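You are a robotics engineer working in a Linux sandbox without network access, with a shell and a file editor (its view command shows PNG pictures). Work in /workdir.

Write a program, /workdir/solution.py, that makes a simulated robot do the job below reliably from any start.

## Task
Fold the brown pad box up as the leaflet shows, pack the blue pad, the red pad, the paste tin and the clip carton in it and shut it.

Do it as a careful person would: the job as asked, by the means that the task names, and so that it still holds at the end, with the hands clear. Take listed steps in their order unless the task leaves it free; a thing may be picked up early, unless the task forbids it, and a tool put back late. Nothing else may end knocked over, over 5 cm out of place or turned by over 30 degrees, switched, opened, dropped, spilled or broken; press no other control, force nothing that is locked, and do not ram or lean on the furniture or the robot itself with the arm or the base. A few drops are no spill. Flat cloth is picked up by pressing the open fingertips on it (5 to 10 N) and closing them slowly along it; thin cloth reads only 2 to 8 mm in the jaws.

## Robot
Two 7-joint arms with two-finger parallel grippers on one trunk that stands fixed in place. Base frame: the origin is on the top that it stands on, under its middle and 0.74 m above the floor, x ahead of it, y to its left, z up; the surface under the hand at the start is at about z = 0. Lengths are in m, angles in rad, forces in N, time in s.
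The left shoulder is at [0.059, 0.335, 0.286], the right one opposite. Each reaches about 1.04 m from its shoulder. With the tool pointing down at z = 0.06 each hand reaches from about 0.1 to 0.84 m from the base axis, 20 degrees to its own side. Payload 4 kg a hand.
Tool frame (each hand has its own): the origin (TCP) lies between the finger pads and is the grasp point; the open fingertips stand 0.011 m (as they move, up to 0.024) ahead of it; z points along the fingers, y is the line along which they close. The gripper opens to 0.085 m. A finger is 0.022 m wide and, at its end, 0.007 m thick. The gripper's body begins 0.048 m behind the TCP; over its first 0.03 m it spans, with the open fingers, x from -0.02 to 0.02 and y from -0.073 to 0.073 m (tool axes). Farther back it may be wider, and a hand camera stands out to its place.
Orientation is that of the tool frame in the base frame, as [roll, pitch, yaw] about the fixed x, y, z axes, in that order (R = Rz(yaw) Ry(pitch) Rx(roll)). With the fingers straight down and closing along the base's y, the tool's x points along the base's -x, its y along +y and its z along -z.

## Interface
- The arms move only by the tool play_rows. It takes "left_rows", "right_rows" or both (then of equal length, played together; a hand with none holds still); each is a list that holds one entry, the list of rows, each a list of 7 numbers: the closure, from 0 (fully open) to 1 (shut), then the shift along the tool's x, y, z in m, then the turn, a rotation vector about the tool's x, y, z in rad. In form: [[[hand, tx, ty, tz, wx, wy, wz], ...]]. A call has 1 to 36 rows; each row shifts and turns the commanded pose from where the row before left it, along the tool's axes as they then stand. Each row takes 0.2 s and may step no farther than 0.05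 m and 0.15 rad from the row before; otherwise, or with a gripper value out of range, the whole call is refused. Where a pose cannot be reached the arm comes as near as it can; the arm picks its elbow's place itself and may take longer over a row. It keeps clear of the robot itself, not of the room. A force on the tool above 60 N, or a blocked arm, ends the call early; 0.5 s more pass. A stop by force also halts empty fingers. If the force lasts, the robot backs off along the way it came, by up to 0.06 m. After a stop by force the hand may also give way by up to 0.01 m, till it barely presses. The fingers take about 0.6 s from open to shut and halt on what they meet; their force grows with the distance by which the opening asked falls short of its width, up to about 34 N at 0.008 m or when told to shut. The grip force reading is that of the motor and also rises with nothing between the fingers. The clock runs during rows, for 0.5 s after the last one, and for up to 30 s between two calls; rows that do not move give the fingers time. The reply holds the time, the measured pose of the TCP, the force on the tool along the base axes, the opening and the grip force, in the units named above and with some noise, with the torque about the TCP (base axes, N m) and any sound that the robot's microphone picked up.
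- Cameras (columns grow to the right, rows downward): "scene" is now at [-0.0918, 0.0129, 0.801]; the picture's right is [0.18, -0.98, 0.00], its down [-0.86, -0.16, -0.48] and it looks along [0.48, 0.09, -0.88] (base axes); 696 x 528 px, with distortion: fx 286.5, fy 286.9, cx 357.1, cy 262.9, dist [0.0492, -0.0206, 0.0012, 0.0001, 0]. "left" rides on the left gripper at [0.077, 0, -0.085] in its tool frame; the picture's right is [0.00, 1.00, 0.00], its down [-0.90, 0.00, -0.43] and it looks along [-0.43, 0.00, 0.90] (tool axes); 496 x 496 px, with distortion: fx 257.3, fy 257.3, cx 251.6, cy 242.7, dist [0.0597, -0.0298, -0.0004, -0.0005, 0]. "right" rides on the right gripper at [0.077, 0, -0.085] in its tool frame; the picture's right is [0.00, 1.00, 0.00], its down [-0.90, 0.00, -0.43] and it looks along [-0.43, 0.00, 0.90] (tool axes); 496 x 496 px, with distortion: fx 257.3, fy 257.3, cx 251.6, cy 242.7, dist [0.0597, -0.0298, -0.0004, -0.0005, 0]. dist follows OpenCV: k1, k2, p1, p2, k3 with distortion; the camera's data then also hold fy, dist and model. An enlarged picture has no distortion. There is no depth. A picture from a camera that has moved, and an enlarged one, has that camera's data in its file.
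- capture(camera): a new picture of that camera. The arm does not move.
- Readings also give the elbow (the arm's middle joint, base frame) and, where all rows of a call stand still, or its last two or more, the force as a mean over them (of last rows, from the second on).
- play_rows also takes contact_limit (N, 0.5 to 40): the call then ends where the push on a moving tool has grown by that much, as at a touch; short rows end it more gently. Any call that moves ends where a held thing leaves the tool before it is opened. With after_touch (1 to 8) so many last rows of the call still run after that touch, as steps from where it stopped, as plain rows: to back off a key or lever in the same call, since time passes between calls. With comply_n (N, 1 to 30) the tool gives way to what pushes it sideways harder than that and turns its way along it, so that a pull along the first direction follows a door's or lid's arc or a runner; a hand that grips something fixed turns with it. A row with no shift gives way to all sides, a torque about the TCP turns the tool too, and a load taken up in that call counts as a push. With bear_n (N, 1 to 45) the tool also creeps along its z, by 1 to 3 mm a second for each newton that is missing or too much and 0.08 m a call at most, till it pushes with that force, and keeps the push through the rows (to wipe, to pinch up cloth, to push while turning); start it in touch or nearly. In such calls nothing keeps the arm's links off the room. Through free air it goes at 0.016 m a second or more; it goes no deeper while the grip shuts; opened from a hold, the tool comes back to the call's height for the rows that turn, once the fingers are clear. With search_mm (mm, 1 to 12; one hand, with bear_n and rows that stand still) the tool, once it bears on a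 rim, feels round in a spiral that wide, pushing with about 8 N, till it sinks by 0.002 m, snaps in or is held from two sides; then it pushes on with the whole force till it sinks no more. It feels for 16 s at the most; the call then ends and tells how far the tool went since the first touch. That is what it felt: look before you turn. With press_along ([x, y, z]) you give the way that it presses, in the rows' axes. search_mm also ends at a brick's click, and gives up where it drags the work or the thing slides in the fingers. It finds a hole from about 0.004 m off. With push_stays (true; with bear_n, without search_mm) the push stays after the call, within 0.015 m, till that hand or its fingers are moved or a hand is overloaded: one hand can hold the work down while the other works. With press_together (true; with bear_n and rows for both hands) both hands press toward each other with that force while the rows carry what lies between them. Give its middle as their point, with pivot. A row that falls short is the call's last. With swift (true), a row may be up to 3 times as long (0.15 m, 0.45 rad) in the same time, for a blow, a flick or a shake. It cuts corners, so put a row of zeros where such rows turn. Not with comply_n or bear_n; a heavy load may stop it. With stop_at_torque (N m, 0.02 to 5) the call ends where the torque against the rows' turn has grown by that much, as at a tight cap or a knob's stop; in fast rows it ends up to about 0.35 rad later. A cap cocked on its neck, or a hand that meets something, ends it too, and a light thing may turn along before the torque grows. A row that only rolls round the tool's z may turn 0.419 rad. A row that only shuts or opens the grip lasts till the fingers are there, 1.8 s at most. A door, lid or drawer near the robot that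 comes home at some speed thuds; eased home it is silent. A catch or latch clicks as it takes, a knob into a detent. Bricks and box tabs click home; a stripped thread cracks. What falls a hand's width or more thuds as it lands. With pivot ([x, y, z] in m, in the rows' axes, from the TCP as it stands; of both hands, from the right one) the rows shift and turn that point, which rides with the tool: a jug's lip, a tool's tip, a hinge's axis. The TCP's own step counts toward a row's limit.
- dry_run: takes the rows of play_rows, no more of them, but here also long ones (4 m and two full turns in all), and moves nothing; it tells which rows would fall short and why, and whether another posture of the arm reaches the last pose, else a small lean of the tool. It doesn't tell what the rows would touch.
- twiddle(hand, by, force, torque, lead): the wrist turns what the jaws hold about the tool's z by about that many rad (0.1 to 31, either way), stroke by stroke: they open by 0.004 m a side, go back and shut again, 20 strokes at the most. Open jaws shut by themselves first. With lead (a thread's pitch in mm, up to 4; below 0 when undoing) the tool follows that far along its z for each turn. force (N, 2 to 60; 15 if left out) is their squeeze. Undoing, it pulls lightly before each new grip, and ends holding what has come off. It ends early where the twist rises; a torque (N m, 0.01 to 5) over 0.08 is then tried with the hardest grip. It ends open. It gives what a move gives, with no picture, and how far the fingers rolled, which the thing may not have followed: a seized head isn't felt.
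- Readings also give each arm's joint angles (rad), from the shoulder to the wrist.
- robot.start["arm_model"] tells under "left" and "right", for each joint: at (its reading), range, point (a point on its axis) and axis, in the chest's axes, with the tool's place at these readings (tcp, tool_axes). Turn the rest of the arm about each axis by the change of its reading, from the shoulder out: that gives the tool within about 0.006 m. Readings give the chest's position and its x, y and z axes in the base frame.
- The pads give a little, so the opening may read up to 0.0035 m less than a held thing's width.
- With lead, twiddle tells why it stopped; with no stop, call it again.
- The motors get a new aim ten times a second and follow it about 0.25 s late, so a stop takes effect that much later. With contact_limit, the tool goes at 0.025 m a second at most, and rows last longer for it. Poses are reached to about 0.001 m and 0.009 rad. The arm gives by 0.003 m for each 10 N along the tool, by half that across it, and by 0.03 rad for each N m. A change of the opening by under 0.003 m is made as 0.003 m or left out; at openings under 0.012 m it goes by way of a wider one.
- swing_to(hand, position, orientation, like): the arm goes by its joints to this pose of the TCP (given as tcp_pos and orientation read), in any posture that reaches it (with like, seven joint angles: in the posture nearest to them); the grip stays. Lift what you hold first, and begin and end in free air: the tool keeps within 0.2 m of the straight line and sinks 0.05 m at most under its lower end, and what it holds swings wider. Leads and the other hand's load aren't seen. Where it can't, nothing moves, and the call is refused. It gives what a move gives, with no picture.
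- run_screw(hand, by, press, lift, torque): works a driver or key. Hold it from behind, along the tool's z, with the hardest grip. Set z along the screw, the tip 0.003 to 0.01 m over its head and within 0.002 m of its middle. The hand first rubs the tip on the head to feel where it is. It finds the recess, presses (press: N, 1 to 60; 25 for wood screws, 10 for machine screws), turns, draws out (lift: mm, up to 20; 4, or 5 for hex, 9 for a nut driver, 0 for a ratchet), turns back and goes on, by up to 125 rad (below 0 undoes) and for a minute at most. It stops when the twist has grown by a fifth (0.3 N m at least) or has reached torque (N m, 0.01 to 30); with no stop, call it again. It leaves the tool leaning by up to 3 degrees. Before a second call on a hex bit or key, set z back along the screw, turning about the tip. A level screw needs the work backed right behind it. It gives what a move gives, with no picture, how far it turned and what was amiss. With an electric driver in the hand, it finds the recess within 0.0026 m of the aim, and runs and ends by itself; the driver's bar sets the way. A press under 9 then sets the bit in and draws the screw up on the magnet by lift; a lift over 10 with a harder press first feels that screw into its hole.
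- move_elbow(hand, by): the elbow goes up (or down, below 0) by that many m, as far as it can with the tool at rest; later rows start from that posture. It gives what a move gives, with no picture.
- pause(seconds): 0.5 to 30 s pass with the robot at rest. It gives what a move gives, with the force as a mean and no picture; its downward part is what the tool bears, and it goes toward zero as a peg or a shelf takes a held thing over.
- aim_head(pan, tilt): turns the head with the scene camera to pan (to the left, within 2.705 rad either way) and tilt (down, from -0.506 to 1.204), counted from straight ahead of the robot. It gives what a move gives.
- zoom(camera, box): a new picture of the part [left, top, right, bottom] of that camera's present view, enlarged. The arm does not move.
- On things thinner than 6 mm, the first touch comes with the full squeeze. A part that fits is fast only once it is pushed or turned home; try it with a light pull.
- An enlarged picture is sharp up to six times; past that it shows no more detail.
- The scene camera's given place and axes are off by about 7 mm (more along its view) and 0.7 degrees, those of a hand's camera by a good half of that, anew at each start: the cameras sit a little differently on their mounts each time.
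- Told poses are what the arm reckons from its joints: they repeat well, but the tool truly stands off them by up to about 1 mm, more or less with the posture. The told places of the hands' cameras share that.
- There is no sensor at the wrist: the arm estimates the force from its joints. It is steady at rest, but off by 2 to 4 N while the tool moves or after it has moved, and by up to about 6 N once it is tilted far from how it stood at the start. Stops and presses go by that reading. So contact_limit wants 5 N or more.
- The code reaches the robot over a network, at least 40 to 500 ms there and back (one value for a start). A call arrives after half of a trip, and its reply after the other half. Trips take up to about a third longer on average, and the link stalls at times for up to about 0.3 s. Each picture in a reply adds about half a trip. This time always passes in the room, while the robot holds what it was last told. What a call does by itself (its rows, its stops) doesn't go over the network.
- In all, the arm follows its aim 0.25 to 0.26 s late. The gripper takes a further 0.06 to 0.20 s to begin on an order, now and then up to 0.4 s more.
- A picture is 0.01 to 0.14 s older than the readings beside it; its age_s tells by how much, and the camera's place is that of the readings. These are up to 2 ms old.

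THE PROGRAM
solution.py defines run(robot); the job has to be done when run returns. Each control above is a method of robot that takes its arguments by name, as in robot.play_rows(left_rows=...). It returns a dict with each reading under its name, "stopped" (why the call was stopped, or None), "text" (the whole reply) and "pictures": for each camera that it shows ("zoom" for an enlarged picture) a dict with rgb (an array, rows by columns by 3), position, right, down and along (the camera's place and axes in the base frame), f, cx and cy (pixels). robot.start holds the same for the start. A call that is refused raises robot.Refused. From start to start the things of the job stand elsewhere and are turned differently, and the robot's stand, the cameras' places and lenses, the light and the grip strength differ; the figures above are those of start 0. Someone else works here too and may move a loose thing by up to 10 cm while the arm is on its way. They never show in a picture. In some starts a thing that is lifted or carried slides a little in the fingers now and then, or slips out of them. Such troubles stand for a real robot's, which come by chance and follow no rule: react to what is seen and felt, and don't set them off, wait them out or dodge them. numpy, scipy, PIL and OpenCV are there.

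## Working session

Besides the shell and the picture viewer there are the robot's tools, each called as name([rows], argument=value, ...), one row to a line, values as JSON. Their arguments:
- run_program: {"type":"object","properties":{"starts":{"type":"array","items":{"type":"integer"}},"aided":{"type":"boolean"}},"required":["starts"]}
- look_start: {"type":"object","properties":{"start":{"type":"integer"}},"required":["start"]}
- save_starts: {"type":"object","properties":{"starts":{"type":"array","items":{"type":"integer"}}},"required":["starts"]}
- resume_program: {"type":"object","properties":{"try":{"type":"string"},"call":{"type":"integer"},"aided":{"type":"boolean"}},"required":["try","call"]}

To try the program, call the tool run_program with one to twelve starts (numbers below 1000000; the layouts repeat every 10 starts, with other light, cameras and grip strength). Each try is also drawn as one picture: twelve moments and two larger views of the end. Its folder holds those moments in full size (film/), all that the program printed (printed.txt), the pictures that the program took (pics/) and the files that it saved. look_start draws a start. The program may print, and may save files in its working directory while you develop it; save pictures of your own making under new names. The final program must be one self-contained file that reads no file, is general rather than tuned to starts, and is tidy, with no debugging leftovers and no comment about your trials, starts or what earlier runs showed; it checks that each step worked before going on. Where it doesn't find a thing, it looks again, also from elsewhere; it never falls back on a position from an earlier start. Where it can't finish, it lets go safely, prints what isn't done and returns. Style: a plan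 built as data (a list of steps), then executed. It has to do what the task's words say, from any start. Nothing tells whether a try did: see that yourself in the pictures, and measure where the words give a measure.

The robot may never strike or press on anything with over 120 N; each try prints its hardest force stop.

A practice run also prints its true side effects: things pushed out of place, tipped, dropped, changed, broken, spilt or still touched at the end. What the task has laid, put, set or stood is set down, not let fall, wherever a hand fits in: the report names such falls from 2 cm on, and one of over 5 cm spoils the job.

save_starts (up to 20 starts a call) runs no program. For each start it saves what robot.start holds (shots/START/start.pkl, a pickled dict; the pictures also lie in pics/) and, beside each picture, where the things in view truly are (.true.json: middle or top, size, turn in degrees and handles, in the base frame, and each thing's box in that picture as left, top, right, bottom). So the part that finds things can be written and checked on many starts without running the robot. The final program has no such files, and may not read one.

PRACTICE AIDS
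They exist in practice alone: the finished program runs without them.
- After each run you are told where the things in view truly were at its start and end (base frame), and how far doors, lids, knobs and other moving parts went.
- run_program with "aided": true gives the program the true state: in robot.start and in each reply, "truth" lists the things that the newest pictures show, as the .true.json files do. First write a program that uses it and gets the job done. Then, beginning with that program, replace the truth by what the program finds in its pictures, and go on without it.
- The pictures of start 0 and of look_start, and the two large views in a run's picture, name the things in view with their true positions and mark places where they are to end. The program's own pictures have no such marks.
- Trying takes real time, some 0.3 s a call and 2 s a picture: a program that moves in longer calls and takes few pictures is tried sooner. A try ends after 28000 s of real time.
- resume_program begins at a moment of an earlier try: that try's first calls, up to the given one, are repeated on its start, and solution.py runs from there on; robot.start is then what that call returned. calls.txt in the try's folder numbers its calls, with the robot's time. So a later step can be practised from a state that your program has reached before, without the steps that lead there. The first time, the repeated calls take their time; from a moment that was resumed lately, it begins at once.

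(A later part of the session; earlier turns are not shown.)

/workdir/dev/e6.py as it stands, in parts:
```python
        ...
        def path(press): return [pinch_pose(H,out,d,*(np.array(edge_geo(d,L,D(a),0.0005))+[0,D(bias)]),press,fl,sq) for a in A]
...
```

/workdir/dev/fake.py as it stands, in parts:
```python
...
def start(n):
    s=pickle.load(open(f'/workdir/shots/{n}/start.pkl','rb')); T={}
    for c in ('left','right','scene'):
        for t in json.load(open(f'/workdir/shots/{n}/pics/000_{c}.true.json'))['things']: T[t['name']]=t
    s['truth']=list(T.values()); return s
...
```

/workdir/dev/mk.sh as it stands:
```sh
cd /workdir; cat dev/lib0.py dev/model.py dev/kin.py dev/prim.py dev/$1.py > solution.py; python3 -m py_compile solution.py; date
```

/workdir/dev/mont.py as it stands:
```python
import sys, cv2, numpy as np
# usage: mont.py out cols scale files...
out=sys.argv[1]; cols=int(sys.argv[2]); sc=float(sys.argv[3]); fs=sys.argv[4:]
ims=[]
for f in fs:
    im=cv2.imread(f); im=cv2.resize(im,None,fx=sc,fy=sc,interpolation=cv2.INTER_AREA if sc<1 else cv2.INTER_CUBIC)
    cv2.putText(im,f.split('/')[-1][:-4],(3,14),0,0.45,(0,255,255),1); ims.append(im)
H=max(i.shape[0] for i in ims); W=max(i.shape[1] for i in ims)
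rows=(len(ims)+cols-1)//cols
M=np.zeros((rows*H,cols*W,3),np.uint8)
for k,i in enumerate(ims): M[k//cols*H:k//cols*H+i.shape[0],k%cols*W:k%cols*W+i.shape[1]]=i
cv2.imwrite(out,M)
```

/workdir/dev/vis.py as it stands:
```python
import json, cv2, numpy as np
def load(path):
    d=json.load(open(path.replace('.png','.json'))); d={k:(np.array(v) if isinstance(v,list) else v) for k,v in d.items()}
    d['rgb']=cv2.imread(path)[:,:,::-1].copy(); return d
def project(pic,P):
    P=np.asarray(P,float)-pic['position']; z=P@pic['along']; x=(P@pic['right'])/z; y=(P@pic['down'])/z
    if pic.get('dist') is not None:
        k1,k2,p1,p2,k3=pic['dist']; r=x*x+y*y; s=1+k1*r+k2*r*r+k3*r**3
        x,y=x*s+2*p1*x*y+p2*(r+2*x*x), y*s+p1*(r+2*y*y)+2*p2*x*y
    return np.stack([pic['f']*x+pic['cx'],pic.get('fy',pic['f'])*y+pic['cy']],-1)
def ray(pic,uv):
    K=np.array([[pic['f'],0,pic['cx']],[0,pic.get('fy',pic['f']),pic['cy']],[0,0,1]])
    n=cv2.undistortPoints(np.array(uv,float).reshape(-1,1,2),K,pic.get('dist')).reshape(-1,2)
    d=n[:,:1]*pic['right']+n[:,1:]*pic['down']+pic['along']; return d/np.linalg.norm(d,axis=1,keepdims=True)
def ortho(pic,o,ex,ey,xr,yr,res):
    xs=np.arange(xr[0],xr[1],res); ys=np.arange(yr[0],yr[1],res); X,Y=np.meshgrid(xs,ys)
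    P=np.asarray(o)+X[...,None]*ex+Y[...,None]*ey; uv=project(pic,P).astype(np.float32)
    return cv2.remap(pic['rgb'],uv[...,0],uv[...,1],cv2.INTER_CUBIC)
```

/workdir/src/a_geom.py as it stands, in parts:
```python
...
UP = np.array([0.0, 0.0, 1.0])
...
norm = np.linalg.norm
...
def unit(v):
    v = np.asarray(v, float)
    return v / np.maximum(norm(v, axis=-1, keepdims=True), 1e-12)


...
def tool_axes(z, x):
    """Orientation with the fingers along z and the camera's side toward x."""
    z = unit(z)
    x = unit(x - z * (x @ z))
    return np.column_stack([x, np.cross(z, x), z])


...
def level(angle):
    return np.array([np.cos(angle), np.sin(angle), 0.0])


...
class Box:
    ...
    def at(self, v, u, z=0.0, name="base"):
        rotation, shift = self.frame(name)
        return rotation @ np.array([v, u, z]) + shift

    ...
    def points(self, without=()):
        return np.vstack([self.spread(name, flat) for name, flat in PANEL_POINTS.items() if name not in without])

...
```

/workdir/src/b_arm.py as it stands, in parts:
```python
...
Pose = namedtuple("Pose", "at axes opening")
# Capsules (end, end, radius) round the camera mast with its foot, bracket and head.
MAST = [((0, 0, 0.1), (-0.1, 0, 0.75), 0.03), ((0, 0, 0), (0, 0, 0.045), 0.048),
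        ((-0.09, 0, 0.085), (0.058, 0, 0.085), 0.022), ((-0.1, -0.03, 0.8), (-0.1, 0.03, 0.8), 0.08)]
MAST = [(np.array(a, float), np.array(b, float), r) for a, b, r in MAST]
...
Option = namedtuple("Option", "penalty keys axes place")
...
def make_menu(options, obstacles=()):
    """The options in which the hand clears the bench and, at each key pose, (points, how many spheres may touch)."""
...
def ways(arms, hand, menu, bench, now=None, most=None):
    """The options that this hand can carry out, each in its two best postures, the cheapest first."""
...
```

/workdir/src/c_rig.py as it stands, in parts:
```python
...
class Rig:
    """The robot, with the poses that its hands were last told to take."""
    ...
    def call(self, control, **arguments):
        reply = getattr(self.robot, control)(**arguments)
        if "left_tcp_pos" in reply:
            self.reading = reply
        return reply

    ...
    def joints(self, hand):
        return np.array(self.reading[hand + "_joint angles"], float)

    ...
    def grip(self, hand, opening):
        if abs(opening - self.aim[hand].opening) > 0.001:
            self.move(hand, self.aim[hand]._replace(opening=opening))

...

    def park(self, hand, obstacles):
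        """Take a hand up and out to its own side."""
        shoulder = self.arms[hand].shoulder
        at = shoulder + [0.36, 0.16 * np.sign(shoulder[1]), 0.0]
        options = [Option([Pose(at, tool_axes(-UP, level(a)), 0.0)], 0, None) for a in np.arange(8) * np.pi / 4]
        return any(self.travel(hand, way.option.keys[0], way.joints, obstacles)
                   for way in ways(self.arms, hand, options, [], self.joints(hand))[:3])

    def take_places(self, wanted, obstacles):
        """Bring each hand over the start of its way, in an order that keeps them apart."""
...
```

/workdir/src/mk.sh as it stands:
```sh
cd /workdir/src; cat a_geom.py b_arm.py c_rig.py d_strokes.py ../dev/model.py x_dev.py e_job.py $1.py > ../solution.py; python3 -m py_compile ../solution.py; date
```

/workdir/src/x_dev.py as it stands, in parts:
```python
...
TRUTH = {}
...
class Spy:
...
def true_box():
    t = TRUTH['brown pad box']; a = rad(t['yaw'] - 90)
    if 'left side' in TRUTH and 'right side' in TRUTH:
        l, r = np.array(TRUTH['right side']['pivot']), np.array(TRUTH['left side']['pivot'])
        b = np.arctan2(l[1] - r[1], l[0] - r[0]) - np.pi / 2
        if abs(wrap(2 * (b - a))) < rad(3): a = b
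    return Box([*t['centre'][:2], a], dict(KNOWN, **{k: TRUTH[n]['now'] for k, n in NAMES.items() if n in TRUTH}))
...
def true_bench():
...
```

run_program(starts=[13,17,14], aided=true)

```text
start 13: the program ran to its end; ended at 13 s after 12 calls; force stops 0; side effects: none; picture: runs/042_start13/film.png
truly, at the start (base frame, m): brown pad box middle [0.077, -0.127, 0.002], turned 51.0 degrees; blue pad middle [0.344, -0.049, 0.021], turned 51.0 degrees; brown pad box inside top [0.075, -0.126, 0.003], turned 51.0 degrees; red pad middle [0.286, 0.001, 0.021], turned 46.0 degrees; paste tin middle [0.226, 0.053, 0.023], turned 57.0 degrees; clip carton middle [0.169, 0.102, 0.023], turned 53.0 degrees; pad kit board middle [0.256, 0.027, 0.006], turned 49.0 degrees; brown pad box inner wall middle [0.182, -0.212, 0.002], turned to -0.0 degrees (shut 90.0, open 0.0); brown pad box right front ear middle [0.233, -0.073, 0.002], turned to -0.0 degrees (shut 90.0, open 0.0); brown pad box wall top middle [0.163, -0.197, 0.002], turned to -0.0 degrees (shut 90.0, open 0.0); brown pad box front wall middle [0.144, -0.181, 0.002], turned to -0.0 degrees (shut 90.0, open 0.0)
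truly, at the end (base frame, m): brown pad box middle [0.077, -0.127, 0.002], turned 51.0 degrees; blue pad middle [0.344, -0.049, 0.021], turned 51.0 degrees; red pad middle [0.286, 0.001, 0.021], turned 46.0 degrees; paste tin middle [0.226, 0.053, 0.023], turned 57.0 degrees; clip carton middle [0.169, 0.102, 0.023], turned 53.0 degrees; pad kit board middle [0.256, 0.027, 0.006], turned 49.0 degrees; brown pad box inner wall middle [0.182, -0.212, 0.002], turned to -0.0 degrees (shut 90.0, open 0.0); brown pad box right front ear middle [0.233, -0.073, 0.002], turned to -0.0 degrees (shut 90.0, open 0.0)
truly, parts that move: brown pad box inner wall turns from 90 (shut) to 0 (open) degrees: -0 at the start, -0 to -0 on the way, -0 at the end; brown pad box right front ear turns from 90 (shut) to 0 (open) degrees: -0 at the start, -0 to -0 on the way, -0 at the end; brown pad box wall top turns from 90 (shut) to 0 (open) degrees: -0 at the start, -0 to -0 on the way, -0 at the end; brown pad box front wall turns from 90 (shut) to 0 (open) degrees: -0 at the start, -0 to -0 on the way, -0 at the end
-2.6 [-2.601, 1.199] [] 2.6
{'position': array([-0.21 , -0.03 ,  0.792]), 'right': array([-0.515,  0.857,  0.   ]), 'down': array([ 0.799,  0.48 , -0.363]), 'along': array([-0.311, -0.187, -0.932]), 'f': np.float64(310.3), 'cx': np.float64(357.1), 'cy': np.float64(262.9), 'fy': np.float64(310.8), 'dist': array([ 0.049, -0.021,  0.001,  0.   ,  0.   ]), 'age_s': np.float64(0.035)}
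-1.8 [-1.799, 1.199] [] 4.9
{'position': array([-0.173, -0.057,  0.792]), 'right': array([-0.974,  0.227,  0.   ]), 'down': array([ 0.211,  0.908, -0.363]), 'along': array([-0.082, -0.353, -0.932]), 'f': np.float64(310.3), 'cx': np.float64(357.1), 'cy': np.float64(262.9), 'fy': np.float64(310.8), 'dist': array([ 0.049, -0.021,  0.001,  0.   ,  0.   ]), 'age_s': np.float64(0.036)}
-0.9 [-0.899, 1.199] [] 7.0
{'position': array([-0.123, -0.046,  0.792]), 'right': array([-0.783, -0.622,  0.   ]), 'down': array([-0.58 ,  0.73 , -0.363]), 'along': array([ 0.226, -0.284, -0.932]), 'f': np.float64(310.3), 'cx': np.float64(357.1), 'cy': np.float64(262.9), 'fy': np.float64(310.8), 'dist': array([ 0.049, -0.021,  0.001,  0.   ,  0.   ]), 'age_s': np.float64(0.026)}
0.0 [0.0, 1.199] [] 9.0
{'position': array([-0.101, -0.   ,  0.792]), 'right': array([-0., -1.,  0.]), 'down': array([-0.932,  0.   , -0.363]), 'along': array([ 0.363, -0.   , -0.932]), 'f': np.float64(310.3), 'cx': np.float64(357.1), 'cy': np.float64(262.9), 'fy': np.float64(310.8), 'dist': array([ 0.049, -0.021,  0.001,  0.   ,  0.   ]), 'age_s': np.float64(0.043)}
0.9 [0.901, 1.199] [] 10.9
{'position': array([-0.123,  0.046,  0.792]), 'right': array([ 0.784, -0.621,  0.   ]), 'down': array([-0.579, -0.731, -0.363]), 'along': array([ 0.225,  0.284, -0.932]), 'f': np.float64(310.3), 'cx': np.float64(357.1), 'cy': np.float64(262.9), 'fy': np.float64(310.8), 'dist': array([ 0.049, -0.021,  0.001,  0.   ,  0.   ]), 'age_s': np.float64(0.027)}
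2.0 [2.0, 1.199] [] 13.1
{'position': array([-0.185,  0.053,  0.792]), 'right': array([0.909, 0.416, 0.   ]), 'down': array([ 0.388, -0.847, -0.363]), 'along': array([-0.151,  0.33 , -0.932]), 'f': np.float64(310.3), 'cx': np.float64(357.1), 'cy': np.float64(262.9), 'fy': np.float64(310.8), 'dist': array([ 0.049, -0.021,  0.001,  0.   ,  0.   ]), 'age_s': np.float64(0.034)}

start 17: the program ran to its end; ended at 12 s after 12 calls; force stops 0; side effects: none; picture: runs/042_start17/film.png
truly, at the start (base frame, m): brown pad box middle [0.021, -0.182, 0.002], turned 43.0 degrees; blue pad middle [0.354, -0.043, 0.021], turned 50.0 degrees; brown pad box inside top [0.02, -0.181, 0.003], turned 43.0 degrees; red pad middle [0.297, 0.009, 0.021], turned 45.0 degrees; paste tin middle [0.238, 0.062, 0.023], turned 56.0 degrees; clip carton middle [0.183, 0.113, 0.023], turned 52.0 degrees; pad kit board middle [0.268, 0.035, 0.006], turned 48.0 degrees; brown pad box inner wall middle [0.113, -0.281, 0.002], turned to -0.0 degrees (shut 90.0, open 0.0)
truly, at the end (base frame, m): brown pad box middle [0.021, -0.182, 0.002], turned 43.0 degrees; blue pad middle [0.354, -0.043, 0.021], turned 50.0 degrees; red pad middle [0.297, 0.009, 0.021], turned 45.0 degrees; paste tin middle [0.238, 0.062, 0.023], turned 56.0 degrees; clip carton middle [0.183, 0.113, 0.023], turned 52.0 degrees; pad kit board middle [0.268, 0.035, 0.006], turned 48.0 degrees
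truly, parts that move: brown pad box inner wall turns from 90 (shut) to 0 (open) degrees: -0 at the start, -0 to -0 on the way, -0 at the end
-2.6 [-2.599, 1.201] [] 2.7
{'position': array([-0.21 , -0.03 ,  0.792]), 'right': array([-0.516,  0.856,  0.   ]), 'down': array([ 0.799,  0.481, -0.361]), 'along': array([-0.309, -0.186, -0.932]), 'f': np.float64(309.6), 'cx': np.float64(357.1), 'cy': np.float64(262.9), 'fy': np.float64(310.1), 'dist': array([ 0.049, -0.021,  0.001,  0.   ,  0.   ]), 'age_s': np.float64(0.044)}
-1.8 [-1.799, 1.201] [] 4.5
{'position': array([-0.173, -0.057,  0.792]), 'right': array([-0.974,  0.227,  0.   ]), 'down': array([ 0.212,  0.908, -0.361]), 'along': array([-0.082, -0.352, -0.932]), 'f': np.float64(309.6), 'cx': np.float64(357.1), 'cy': np.float64(262.9), 'fy': np.float64(310.1), 'dist': array([ 0.049, -0.021,  0.001,  0.   ,  0.   ]), 'age_s': np.float64(0.03)}
-0.9 [-0.901, 1.201] [] 6.5
{'position': array([-0.123, -0.046,  0.792]), 'right': array([-0.784, -0.621,  0.   ]), 'down': array([-0.579,  0.731, -0.361]), 'along': array([ 0.224, -0.283, -0.932]), 'f': np.float64(309.6), 'cx': np.float64(357.1), 'cy': np.float64(262.9), 'fy': np.float64(310.1), 'dist': array([ 0.049, -0.021,  0.001,  0.   ,  0.   ]), 'age_s': np.float64(0.024)}
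0.0 [-0.002, 1.201] [] 8.3
{'position': array([-0.101, -0.   ,  0.792]), 'right': array([-0.001, -1.   ,  0.   ]), 'down': array([-0.932,  0.001, -0.361]), 'along': array([ 0.361, -0.   , -0.932]), 'f': np.float64(309.6), 'cx': np.float64(357.1), 'cy': np.float64(262.9), 'fy': np.float64(310.1), 'dist': array([ 0.049, -0.021,  0.001,  0.   ,  0.   ]), 'age_s': np.float64(0.04)}
0.9 [0.902, 1.201] [] 10.3
{'position': array([-0.123,  0.046,  0.792]), 'right': array([ 0.785, -0.62 ,  0.   ]), 'down': array([-0.578, -0.732, -0.361]), 'along': array([ 0.224,  0.284, -0.932]), 'f': np.float64(309.6), 'cx': np.float64(357.1), 'cy': np.float64(262.9), 'fy': np.float64(310.1), 'dist': array([ 0.049, -0.021,  0.001,  0.   ,  0.   ]), 'age_s': np.float64(0.046)}
2.0 [2.0, 1.201] [] 12.3
{'position': array([-0.184,  0.053,  0.792]), 'right': array([0.909, 0.417, 0.   ]), 'down': array([ 0.389, -0.848, -0.361]), 'along': array([-0.151,  0.329, -0.932]), 'f': np.float64(309.6), 'cx': np.float64(357.1), 'cy': np.float64(262.9), 'fy': np.float64(310.1), 'dist': array([ 0.049, -0.021,  0.001,  0.   ,  0.   ]), 'age_s': np.float64(0.033)}

start 14: the program ran to its end; ended at 15 s after 12 calls; force stops 0; side effects: none; picture: runs/042_start14/film.png
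truly, at the start (base frame, m): brown pad box middle [0.264, -0.018, 0.002], turned 92.0 degrees; blue pad middle [0.43, 0.238, 0.021], turned 89.0 degrees; brown pad box inside top [0.262, -0.018, 0.003], turned 92.0 degrees; red pad middle [0.353, 0.242, 0.021], turned 84.0 degrees; paste tin middle [0.274, 0.246, 0.023], turned 95.0 degrees; clip carton middle [0.199, 0.249, 0.023], turned 91.0 degrees; brown pad box wall top middle [0.374, -0.015, 0.002], turned to -0.0 degrees (shut 90.0, open 0.0); brown pad box inner wall middle [0.399, -0.014, 0.002], turned to -0.0 degrees (shut 90.0, open 0.0); brown pad box front wall middle [0.35, -0.015, 0.002], turned to -0.0 degrees (shut 90.0, open 0.0); brown pad box right front ear middle [0.347, 0.125, 0.002], turned to -0.0 degrees (shut 90.0, open 0.0); brown pad box right side middle [0.259, 0.122, 0.002], turned to 0.0 degrees (shut 90.0, open 0.0); brown pad box left front ear middle [0.356, -0.156, 0.002], turned to -0.0 degrees (shut 90.0, open 0.0); brown pad box back wall middle [0.178, -0.021, 0.002], turned to -0.0 degrees (shut 90.0, open 0.0); pad kit board middle [0.314, 0.244, 0.006], turned 87.0 degrees; brown pad box right back ear middle [0.174, 0.119, 0.002], turned to 0.0 degrees (shut 90.0, open 0.0); brown pad box left side middle [0.268, -0.159, 0.002], turned to 0.0 degrees (shut 90.0, open 0.0)
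truly, at the end (base frame, m): brown pad box middle [0.264, -0.018, 0.002], turned 92.0 degrees; blue pad middle [0.43, 0.238, 0.021], turned 89.0 degrees; brown pad box inside top [0.262, -0.018, 0.003], turned 92.0 degrees; red pad middle [0.353, 0.242, 0.021], turned 84.0 degrees; paste tin middle [0.274, 0.246, 0.023], turned 95.0 degrees; clip carton middle [0.199, 0.249, 0.023], turned 91.0 degrees; brown pad box wall top middle [0.374, -0.015, 0.002], turned to -0.0 degrees (shut 90.0, open 0.0); brown pad box inner wall middle [0.399, -0.014, 0.002], turned to -0.0 degrees (shut 90.0, open 0.0); brown pad box front wall middle [0.35, -0.015, 0.002], turned to -0.0 degrees (shut 90.0, open 0.0); brown pad box right front ear middle [0.347, 0.125, 0.002], turned to -0.0 degrees (shut 90.0, open 0.0); brown pad box right side middle [0.259, 0.122, 0.002], turned to 0.0 degrees (shut 90.0, open 0.0); brown pad box left front ear middle [0.356, -0.156, 0.002], turned to -0.0 degrees (shut 90.0, open 0.0); brown pad box back wall middle [0.178, -0.021, 0.002], turned to -0.0 degrees (shut 90.0, open 0.0); pad kit board middle [0.314, 0.244, 0.006], turned 87.0 degrees; brown pad box right back ear middle [0.174, 0.119, 0.002], turned to 0.0 degrees (shut 90.0, open 0.0); brown pad box left side middle [0.268, -0.159, 0.002], turned to 0.0 degrees (shut 90.0, open 0.0)
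truly, parts that move: brown pad box wall top turns from 90 (shut) to 0 (open) degrees: -0 at the start, -0 to -0 on the way, -0 at the end; brown pad box inner wall turns from 90 (shut) to 0 (open) degrees: -0 at the start, -0 to -0 on the way, -0 at the end; brown pad box front wall turns from 90 (shut) to 0 (open) degrees: -0 at the start, -0 to -0 on the way, -0 at the end; brown pad box right front ear turns from 90 (shut) to 0 (open) degrees: -0 at the start, -0 to -0 on the way, -0 at the end; brown pad box right side turns from 90 (shut) to 0 (open) degrees: 0 at the start, 0 to 0 on the way, 0 at the end; brown pad box left front ear turns from 90 (shut) to 0 (open) degrees: -0 at the start, -0 to -0 on the way, -0 at the end; brown pad box back wall turns from 90 (shut) to 0 (open) degrees: -0 at the start, -0 to -0 on the way, -0 at the end; brown pad box right back ear turns from 90 (shut) to 0 (open) degrees: 0 at the start, 0 to 0 on the way, 0 at the end
-2.6 [-2.599, 1.199] [] 3.0
{'position': array([-0.21 , -0.03 ,  0.792]), 'right': array([-0.517,  0.856,  0.   ]), 'down': array([ 0.798,  0.482, -0.363]), 'along': array([-0.31 , -0.188, -0.932]), 'f': np.float64(315.8), 'cx': np.float64(357.1), 'cy': np.float64(262.9), 'fy': np.float64(316.3), 'dist': array([ 0.049, -0.021,  0.001,  0.   ,  0.   ]), 'age_s': np.float64(0.088)}
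-1.8 [-1.798, 1.199] [] 5.3
{'position': array([-0.173, -0.057,  0.792]), 'right': array([-0.974,  0.225,  0.   ]), 'down': array([ 0.21 ,  0.908, -0.363]), 'along': array([-0.082, -0.353, -0.932]), 'f': np.float64(315.8), 'cx': np.float64(357.1), 'cy': np.float64(262.9), 'fy': np.float64(316.3), 'dist': array([ 0.049, -0.021,  0.001,  0.   ,  0.   ]), 'age_s': np.float64(0.097)}
-0.9 [-0.902, 1.199] [] 7.6
{'position': array([-0.123, -0.046,  0.792]), 'right': array([-0.784, -0.621,  0.   ]), 'down': array([-0.578,  0.731, -0.363]), 'along': array([ 0.225, -0.285, -0.932]), 'f': np.float64(315.8), 'cx': np.float64(357.1), 'cy': np.float64(262.9), 'fy': np.float64(316.3), 'dist': array([ 0.049, -0.021,  0.001,  0.   ,  0.   ]), 'age_s': np.float64(0.099)}
0.0 [0.0, 1.199] [] 10.0
{'position': array([-0.101, -0.   ,  0.792]), 'right': array([ 0., -1.,  0.]), 'down': array([-0.932, -0.   , -0.363]), 'along': array([ 0.363,  0.   , -0.932]), 'f': np.float64(315.8), 'cx': np.float64(357.1), 'cy': np.float64(262.9), 'fy': np.float64(316.3), 'dist': array([ 0.049, -0.021,  0.001,  0.   ,  0.   ]), 'age_s': np.float64(0.111)}
0.9 [0.901, 1.199] [] 12.3
{'position': array([-0.123,  0.046,  0.792]), 'right': array([ 0.783, -0.622,  0.   ]), 'down': array([-0.579, -0.73 , -0.363]), 'along': array([ 0.226,  0.284, -0.932]), 'f': np.float64(315.8), 'cx': np.float64(357.1), 'cy': np.float64(262.9), 'fy': np.float64(316.3), 'dist': array([ 0.049, -0.021,  0.001,  0.   ,  0.   ]), 'age_s': np.float64(0.103)}
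2.0 [1.997, 1.199] [] 14.8
{'position': array([-0.184,  0.054,  0.792]), 'right': array([0.91 , 0.414, 0.   ]), 'down': array([ 0.386, -0.848, -0.363]), 'along': array([-0.15 ,  0.331, -0.932]), 'f': np.float64(315.8), 'cx': np.float64(357.1), 'cy': np.float64(262.9), 'fy': np.float64(316.3), 'dist': array([ 0.049, -0.021,  0.001,  0.   ,  0.   ]), 'age_s': np.float64(0.092)}
```

```bash
cd /workdir; python3 dev/mont.py dev/m.png 3 0.72 runs/042_start17/pics/0{02,04,06,12}_scene.png runs/042_start14/pics/0{02,12}_scene.png
```

```text
(no output)
```

View /workdir/dev/m.png

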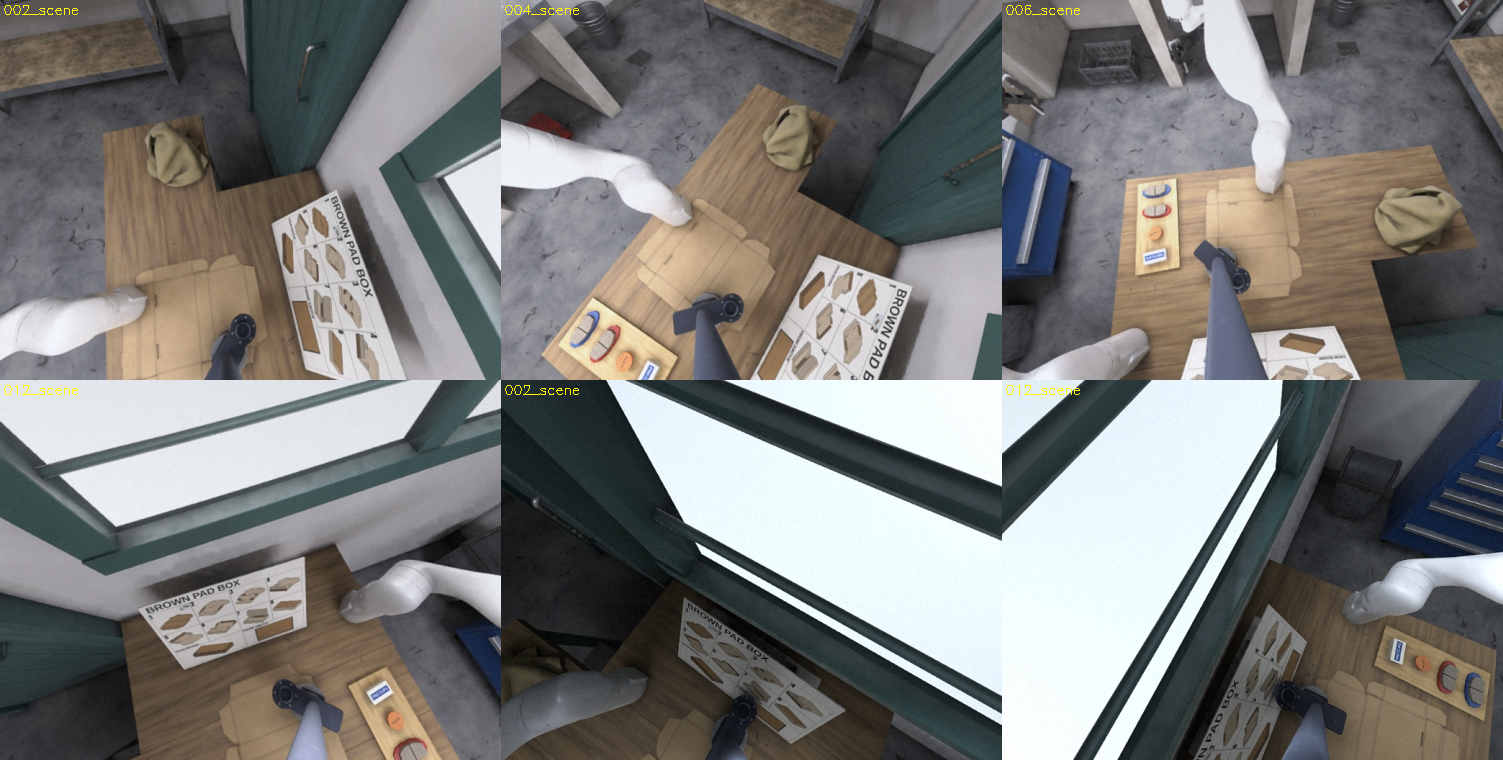

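```bash
cd /workdir; cat > dev/t.py <<'E'
import sys; sys.path.insert(0,'dev')
from vis import *
import glob
ims=[]
for s in (17,13,14):
    res=0.003; xs=np.arange(-0.7,0.9,res); ys=np.arange(-0.6,0.8,res); X,Y=np.meshgrid(xs,ys); P=np.stack([-Y,-X,0*X],-1)
    st=[]
    for f in sorted(glob.glob(f'runs/042_start{s}/pics/0*_scene.png')):
        pic=load(f); uv=project(pic,P).astype(np.float32); d=P-pic['position']; c=(d@pic['along'])/np.linalg.norm(d,axis=-1)
        im=cv2.remap(pic['rgb'],uv[...,0],uv[...,1],cv2.INTER_LINEAR).astype(float)
        ok=(c>0.5)&(uv[...,0]>0)&(uv[...,0]<695)&(uv[...,1]>0)&(uv[...,1]<527); im[~ok]=np.nan; st.append(im)
    st=np.array(st); sat=np.nan_to_num((st[...,0]-st[...,2])/(st.sum(-1)+10),nan=-9); im=np.take_along_axis(st,sat.argmax(0)[None,...,None],0)[0]
    im=np.clip((np.nan_to_num(im)/255.)**0.7*255,0,255).astype(np.uint8)[:,:,::-1].copy()
    px=lambda x,y:(int((-y+0.7)/res),int((-x+0.6)/res))
    for x in np.arange(-0.7,0.61,0.1):
        for y in np.arange(-0.9,0.71,0.1): cv2.circle(im,px(x,y),1,(0,255,255),-1)
    for c,r in (((0,0),0.048),((0.06,-0.33),0.046),((0.06,0.33),0.046)): cv2.circle(im,px(*c),int(r/res),(0,0,255),1)
    ims.append(im)
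cv2.imwrite('dev/m.png',np.hstack(ims))
E
python3 dev/t.py
```

```text
(no output)
```

View /workdir/dev/m.png

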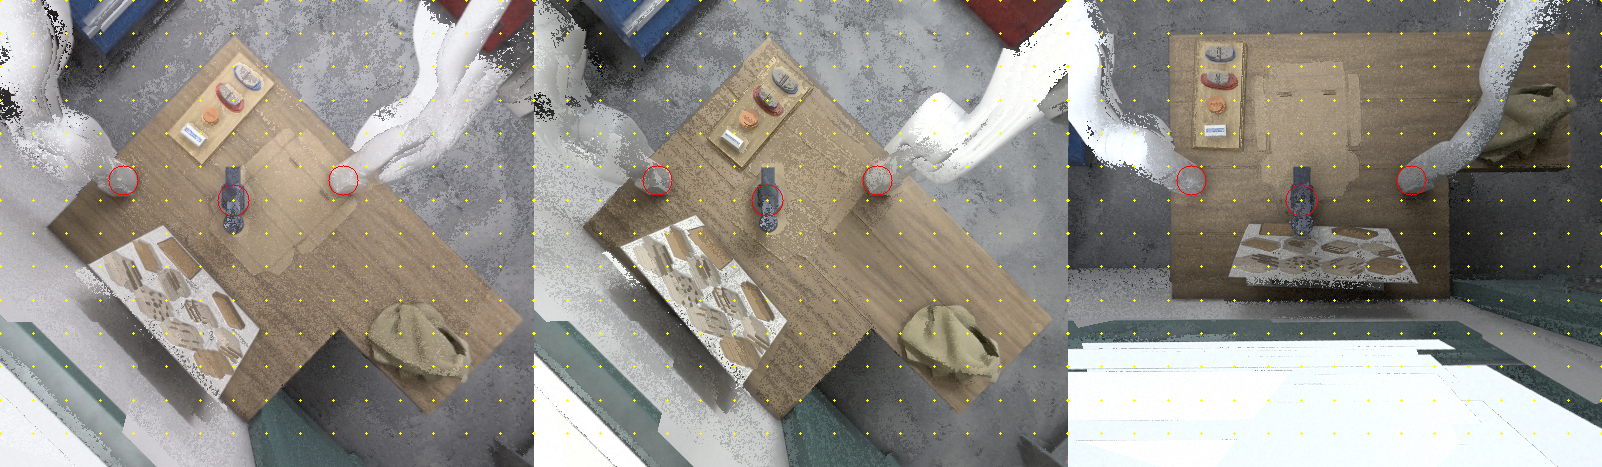

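```bash
cd /workdir/src; cat >> x_dev.py <<'E'
import pickle
def keep(name, obj):
    pickle.dump(obj, open(name + '.pkl', 'wb'))
def snap(rig, tag, box=None, cams=('scene', 'left', 'right')):
    pics = {}
    for c in cams:
        if c == 'scene' and box is not None: r = rig.call('zoom', camera=c, box=box); pics[c] = r['pictures']['zoom']
        else: r = rig.call('capture', camera=c); pics[c] = r['pictures'][c]
    keep('snap_%03d_%s' % (rig.robot.calls, tag), dict(pics=pics, truth=dict(TRUTH), reading={k: v for k, v in rig.reading.items() if k not in ('pictures', 'truth', 'text')}, model=rig.robot.start['arm_model']))
    return pics
def proj(pic, P):
    P = np.asarray(P, float) - pic['position']; z = P @ pic['along']
    return np.stack([pic['f'] * (P @ pic['right']) / z + pic['cx'], pic['f'] * (P @ pic['down']) / z + pic['cy']], -1)
E
sed -i 's/^MAST = \[((0, 0, 0.1), (-0.1, 0, 0.75), 0.03)/MAST = [((0, 0, 0.1), (-0.16, 0, 0.75), 0.03)/; s/((-0.1, -0.03, 0.8), (-0.1, 0.03, 0.8), 0.08)\]/((-0.16, 0, 0.78), (-0.16, 0, 0.82), 0.095)]/' b_arm.py; grep -n "MAST = " -A1 b_arm.py | head -3
cat > m5.py <<'E'
def run(robot):
    robot = Spy(robot); rig = Rig(robot)
    pic = robot.capture(camera='scene')['pictures']['scene']; rig.bench = true_bench(); box = true_box()
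    def go(hand, poses):
        m = make_menu([Option(0, [p], None, None) for p in poses])
        for w in ways(rig.arms, hand, m, rig.bench, rig.joints(hand))[:3]:
            if rig.take_places([w], np.zeros((0, 3))): return True
        print('no way', hand)
    for h, y in (('right', -0.55), ('left', 0.55)): go(h, [Pose(np.array([0.42, y, 0.28]), tool_axes(-UP, level(a)), 0.0) for a in np.arange(8) * np.pi / 4]); rig.grip(h, 0)
    uv = proj(pic, box.points()); lo, hi = uv.min(0) - 25, uv.max(0) + 25
    snap(rig, 'zoom', [int(lo[0]), int(lo[1]), int(hi[0]), int(hi[1])], ('scene',))
    for a in (0, np.pi):
        look = box.at(0, 0) * 0.5 + np.array([0.25, -0.1, 0]) * 0.5
        go('left', [Pose(look + level(a + k) * 0.07 + UP * 0.2, tool_axes(-UP, level(a + k)), 0.0) for k in (np.pi / 2,)]); snap(rig, 'calib', None, ('left',))
    go('left', [Pose(np.array([0.08, 0.33 + dy, 0.6]) + [0.25, 0, 0], tool_axes(unit([-0.6, -0.75, 0.25]), UP * s), 0.0) for s in (1,) for dy in (0, 0.05, -0.05)]); snap(rig, 'mast', None, ('left',))
    go('right', [Pose(np.array([-0.12, -0.55 + dy, 0.45]), tool_axes(unit([0, 1, 0.45]), UP * s), 0.0) for s in (1,) for dy in (0, 0.05, -0.05, 0.15)]); snap(rig, 'mast', None, ('right',))
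E
sed -i 's/def park(self, hand, obstacles):/def park(self, hand, obstacles):/; s/options = \[Option(\[Pose(at, tool_axes(-UP, level(a)), 0.0)\], 0, None) for a in np.arange(8) \* np.pi \/ 4\]/menu = make_menu([Option(0, [Pose(at, tool_axes(-UP, level(a)), 0.0)], None, None) for a in np.arange(8) * np.pi \/ 4])/; s/for way in ways(self.arms, hand, options, \[\], self.joints(hand))\[:3\])/for way in ways(self.arms, hand, menu, self.bench, self.joints(hand))[:3])/; s/way.option.keys\[0\], way.joints/way.start, way.joints/' c_rig.py; sh mk.sh m5
```

```text
8:MAST = [((0, 0, 0.1), (-0.16, 0, 0.75), 0.03), ((0, 0, 0), (0, 0, 0.045), 0.048),
9-        ((-0.09, 0, 0.085), (0.058, 0, 0.085), 0.022), ((-0.16, 0, 0.78), (-0.16, 0, 0.82), 0.095)]
10:MAST = [(np.array(a, float), np.array(b, float), r) for a, b, r in MAST]
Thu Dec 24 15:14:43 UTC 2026
```

run_program(starts=[15], aided=true)

```text
start 15: the program ran to its end; ended at 39 s after 19 calls; force stops 0; side effects: none; picture: runs/043_start15/film.png
truly, at the start (base frame, m): brown pad box middle [0.047, -0.164, 0.002], turned 45.0 degrees; blue pad middle [0.316, -0.062, 0.021], turned 41.0 degrees; brown pad box inside top [0.046, -0.163, 0.003], turned 45.0 degrees; red pad middle [0.268, -0.002, 0.021], turned 36.0 degrees; paste tin middle [0.218, 0.059, 0.023], turned 47.0 degrees; clip carton middle [0.171, 0.118, 0.023], turned 43.0 degrees; pad kit board middle [0.243, 0.028, 0.006], turned 39.0 degrees; brown pad box right front ear middle [0.209, -0.127, 0.002], turned to -0.0 degrees (shut 90.0, open 0.0); brown pad box right side middle [0.147, -0.065, 0.002], turned to 0.0 degrees (shut 90.0, open 0.0); brown pad box right back ear middle [0.087, -0.005, 0.002], turned to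 0.0 degrees (shut 90.0, open 0.0); brown pad box wall top middle [0.125, -0.243, 0.002], turned to -0.0 degrees (shut 90.0, open 0.0); brown pad box inner wall middle [0.143, -0.26, 0.002], turned to -0.0 degrees (shut 90.0, open 0.0); brown pad box front wall middle [0.108, -0.225, 0.002], turned to -0.0 degrees (shut 90.0, open 0.0); brown pad box right lid wing middle [0.021, 0.048, 0.002], turned to 0.0 degrees (shut 90.0, open 0.0)
truly, at the end (base frame, m): brown pad box middle [0.047, -0.164, 0.002], turned 45.0 degrees; blue pad middle [0.316, -0.062, 0.021], turned 41.0 degrees; brown pad box inside top [0.046, -0.163, 0.003], turned 45.0 degrees; red pad middle [0.268, -0.002, 0.021], turned 36.0 degrees; paste tin middle [0.218, 0.059, 0.023], turned 47.0 degrees; clip carton middle [0.171, 0.118, 0.023], turned 43.0 degrees
truly, parts that move: brown pad box right front ear turns from 90 (shut) to 0 (open) degrees: -0 at the start, -0 to -0 on the way, -0 at the end; brown pad box right side turns from 90 (shut) to 0 (open) degrees: 0 at the start, 0 to 0 on the way, 0 at the end; brown pad box right back ear turns from 90 (shut) to 0 (open) degrees: 0 at the start, 0 to 0 on the way, 0 at the end; brown pad box wall top turns from 90 (shut) to 0 (open) degrees: -0 at the start, -0 to -0 on the way, -0 at the end; brown pad box inner wall turns from 90 (shut) to 0 (open) degrees: -0 at the start, -0 to -0 on the way, -0 at the end; brown pad box front wall turns from 90 (shut) to 0 (open) degrees: -0 at the start, -0 to -0 on the way, -0 at the end; brown pad box right lid wing turns from 90 (shut) to 0 (open) degrees: 0 at the start, 0 to 0 on the way, 0 at the end; brown pad box back wall turns from 90 (shut) to 0 (open) degrees: -0 at the start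, -0 to -0 on the way, -0 at the end
   refused swing_to it found no way there; nothing moved
    room [0.006 0.049] [ 1.389  0.628 -0.03   1.323  0.021  1.187  0.154] [-1.064  1.111 -1.705  1.484 -0.737  1.709  1.369]
   swing off like by 0.23 [-1.038  0.99  -1.477  1.456 -0.846  1.855  1.511] [-1.064  1.111 -1.705  1.484 -0.737  1.709  1.369]
no way right
```

```bash
cd /workdir; ls runs/043_start15 runs/043_start15/pics; cat > dev/t.py <<'E'
import sys,glob,pickle; sys.path.insert(0,'dev')
from vis import *
ims=[]
for f in sorted(glob.glob('runs/043_start15/snap*.pkl')):
    d=pickle.load(open(f,'rb'))
    for c,p in d['pics'].items():
        im=p['rgb'][:,:,::-1].copy(); print(f,c,im.shape,{k:v for k,v in p.items() if k in('f','cx','cy','fy','dist','position')})
        if 'mast' in f:
            for a,b in (((0,0,.1),(-.16,0,.75)),((0,0,.1),(-.1,0,.75)),((-.16,0,.75),(-.16,0,.85))):
                uv=project(p,np.linspace(a,b,20))
                for q in uv: cv2.circle(im,tuple(q.astype(int).tolist()),1,(0,0,255) if b[0]<-.15 else (0,255,0),-1)
        ims.append(im)
H=max(i.shape[0] for i in ims); ims=[np.pad(i,((0,H-i.shape[0]),(0,0),(0,0))) for i in ims]
a=np.hstack(ims[:2]); b=np.hstack(ims[2:]); W=max(a.shape[1],b.shape[1])
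cv2.imwrite('dev/m.png',np.vstack([np.pad(x,((0,0),(0,W-x.shape[1]),(0,0))) for x in (a,b)]))
E
python3 dev/t.py
```

```text
runs/043_start15:
calls.txt
film
film.png
pics
printed.txt
snap_007_zoom.pkl
snap_011_calib.pkl
snap_014_calib.pkl
snap_018_mast.pkl
snap_019_mast.pkl
solution.py

runs/043_start15/pics:
000_left.json
000_left.png
000_right.json
000_right.png
000_scene.json
000_scene.png
001_scene.json
001_scene.png
009_zoom.json
009_zoom.png
014_left.json
014_left.png
018_left.json
018_left.png
023_left.json
023_left.png
024_right.json
024_right.png
runs/043_start15/snap_007_zoom.pkl scene (524, 696, 3) {'position': array([-0.1045, -0.0338,  0.797 ]), 'f': 715.0, 'cx': 337.5, 'cy': 48.9}
runs/043_start15/snap_011_calib.pkl left (496, 496, 3) {'position': array([0.1492, 0.015 , 0.2852]), 'f': 257.3, 'cx': 251.6, 'cy': 242.7, 'fy': 257.3, 'dist': array([ 0.0597, -0.0298, -0.0004, -0.0005,  0.    ])}
runs/043_start15/snap_014_calib.pkl left (496, 496, 3) {'position': array([ 0.1482, -0.2795,  0.2855]), 'f': 257.3, 'cx': 251.6, 'cy': 242.7, 'fy': 257.3, 'dist': array([ 0.0597, -0.0298, -0.0004, -0.0005,  0.    ])}
runs/043_start15/snap_018_mast.pkl left (496, 496, 3) {'position': array([0.3937, 0.3583, 0.6541]), 'f': 257.3, 'cx': 251.6, 'cy': 242.7, 'fy': 257.3, 'dist': array([ 0.0597, -0.0298, -0.0004, -0.0005,  0.    ])}
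runs/043_start15/snap_019_mast.pkl right (496, 496, 3) {'position': array([ 0.3645, -0.6039,  0.3644]), 'f': 257.3, 'cx': 251.6, 'cy': 242.7, 'fy': 257.3, 'dist': array([ 0.0597, -0.0298, -0.0004, -0.0005,  0.    ])}Traceback (most recent call last):
  File "/workdir/dev/t.py", line 11, in <module>
    for q in uv: cv2.circle(im,tuple(q.astype(int).tolist()),1,(0,0,255) if b[0]<-.15 else (0,255,0),-1)
                 ~~~~~~~~~~^^^^^^^^^^^^^^^^^^^^^^^^^^^^^^^^^^^^^^^^^^^^^^^^^^^^^^^^^^^^^^^^^^^^^^^^^^^^^
cv2.error: OpenCV(4.12.0) :-1: error: (-5:Bad argument) in function 'circle'
> Overload resolution failed:
>  - Can't parse 'center'. Sequence item with index 0 has a wrong type
>  - Can't parse 'center'. Sequence item with index 0 has a wrong type
```

View /workdir/dev/m.png

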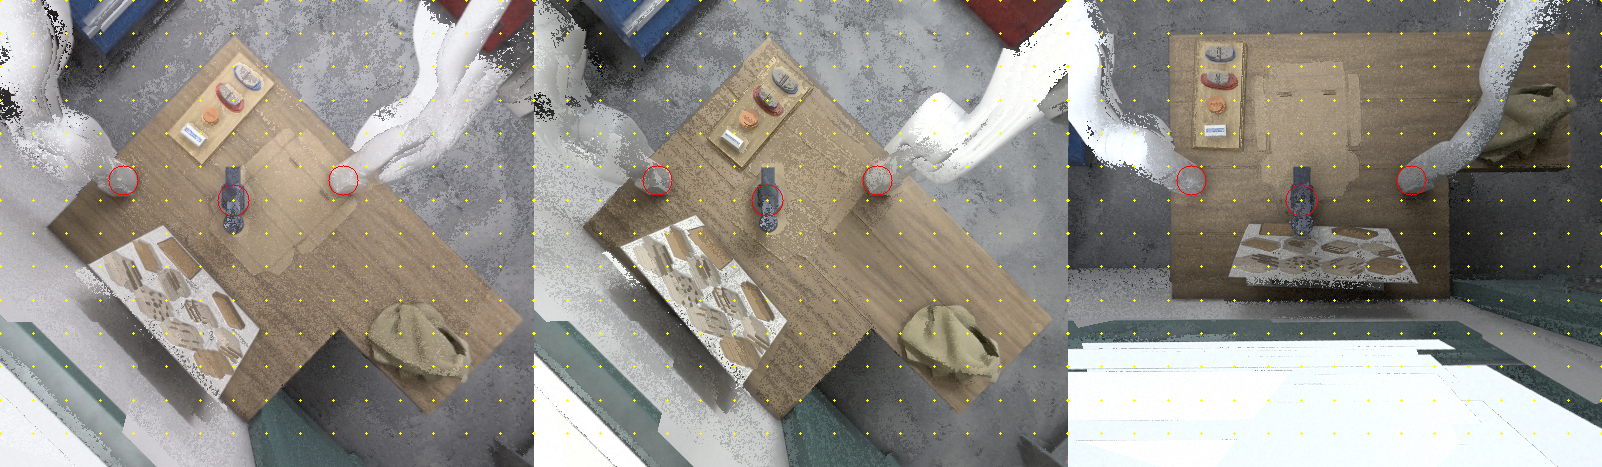

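```bash
cd /workdir; sed -i 's/uv=project(p,np.linspace(a,b,20))/uv=np.clip(project(p,np.linspace(a,b,20)),-999,999)/' dev/t.py; python3 dev/t.py >/dev/null
```

```text
(no output)
```

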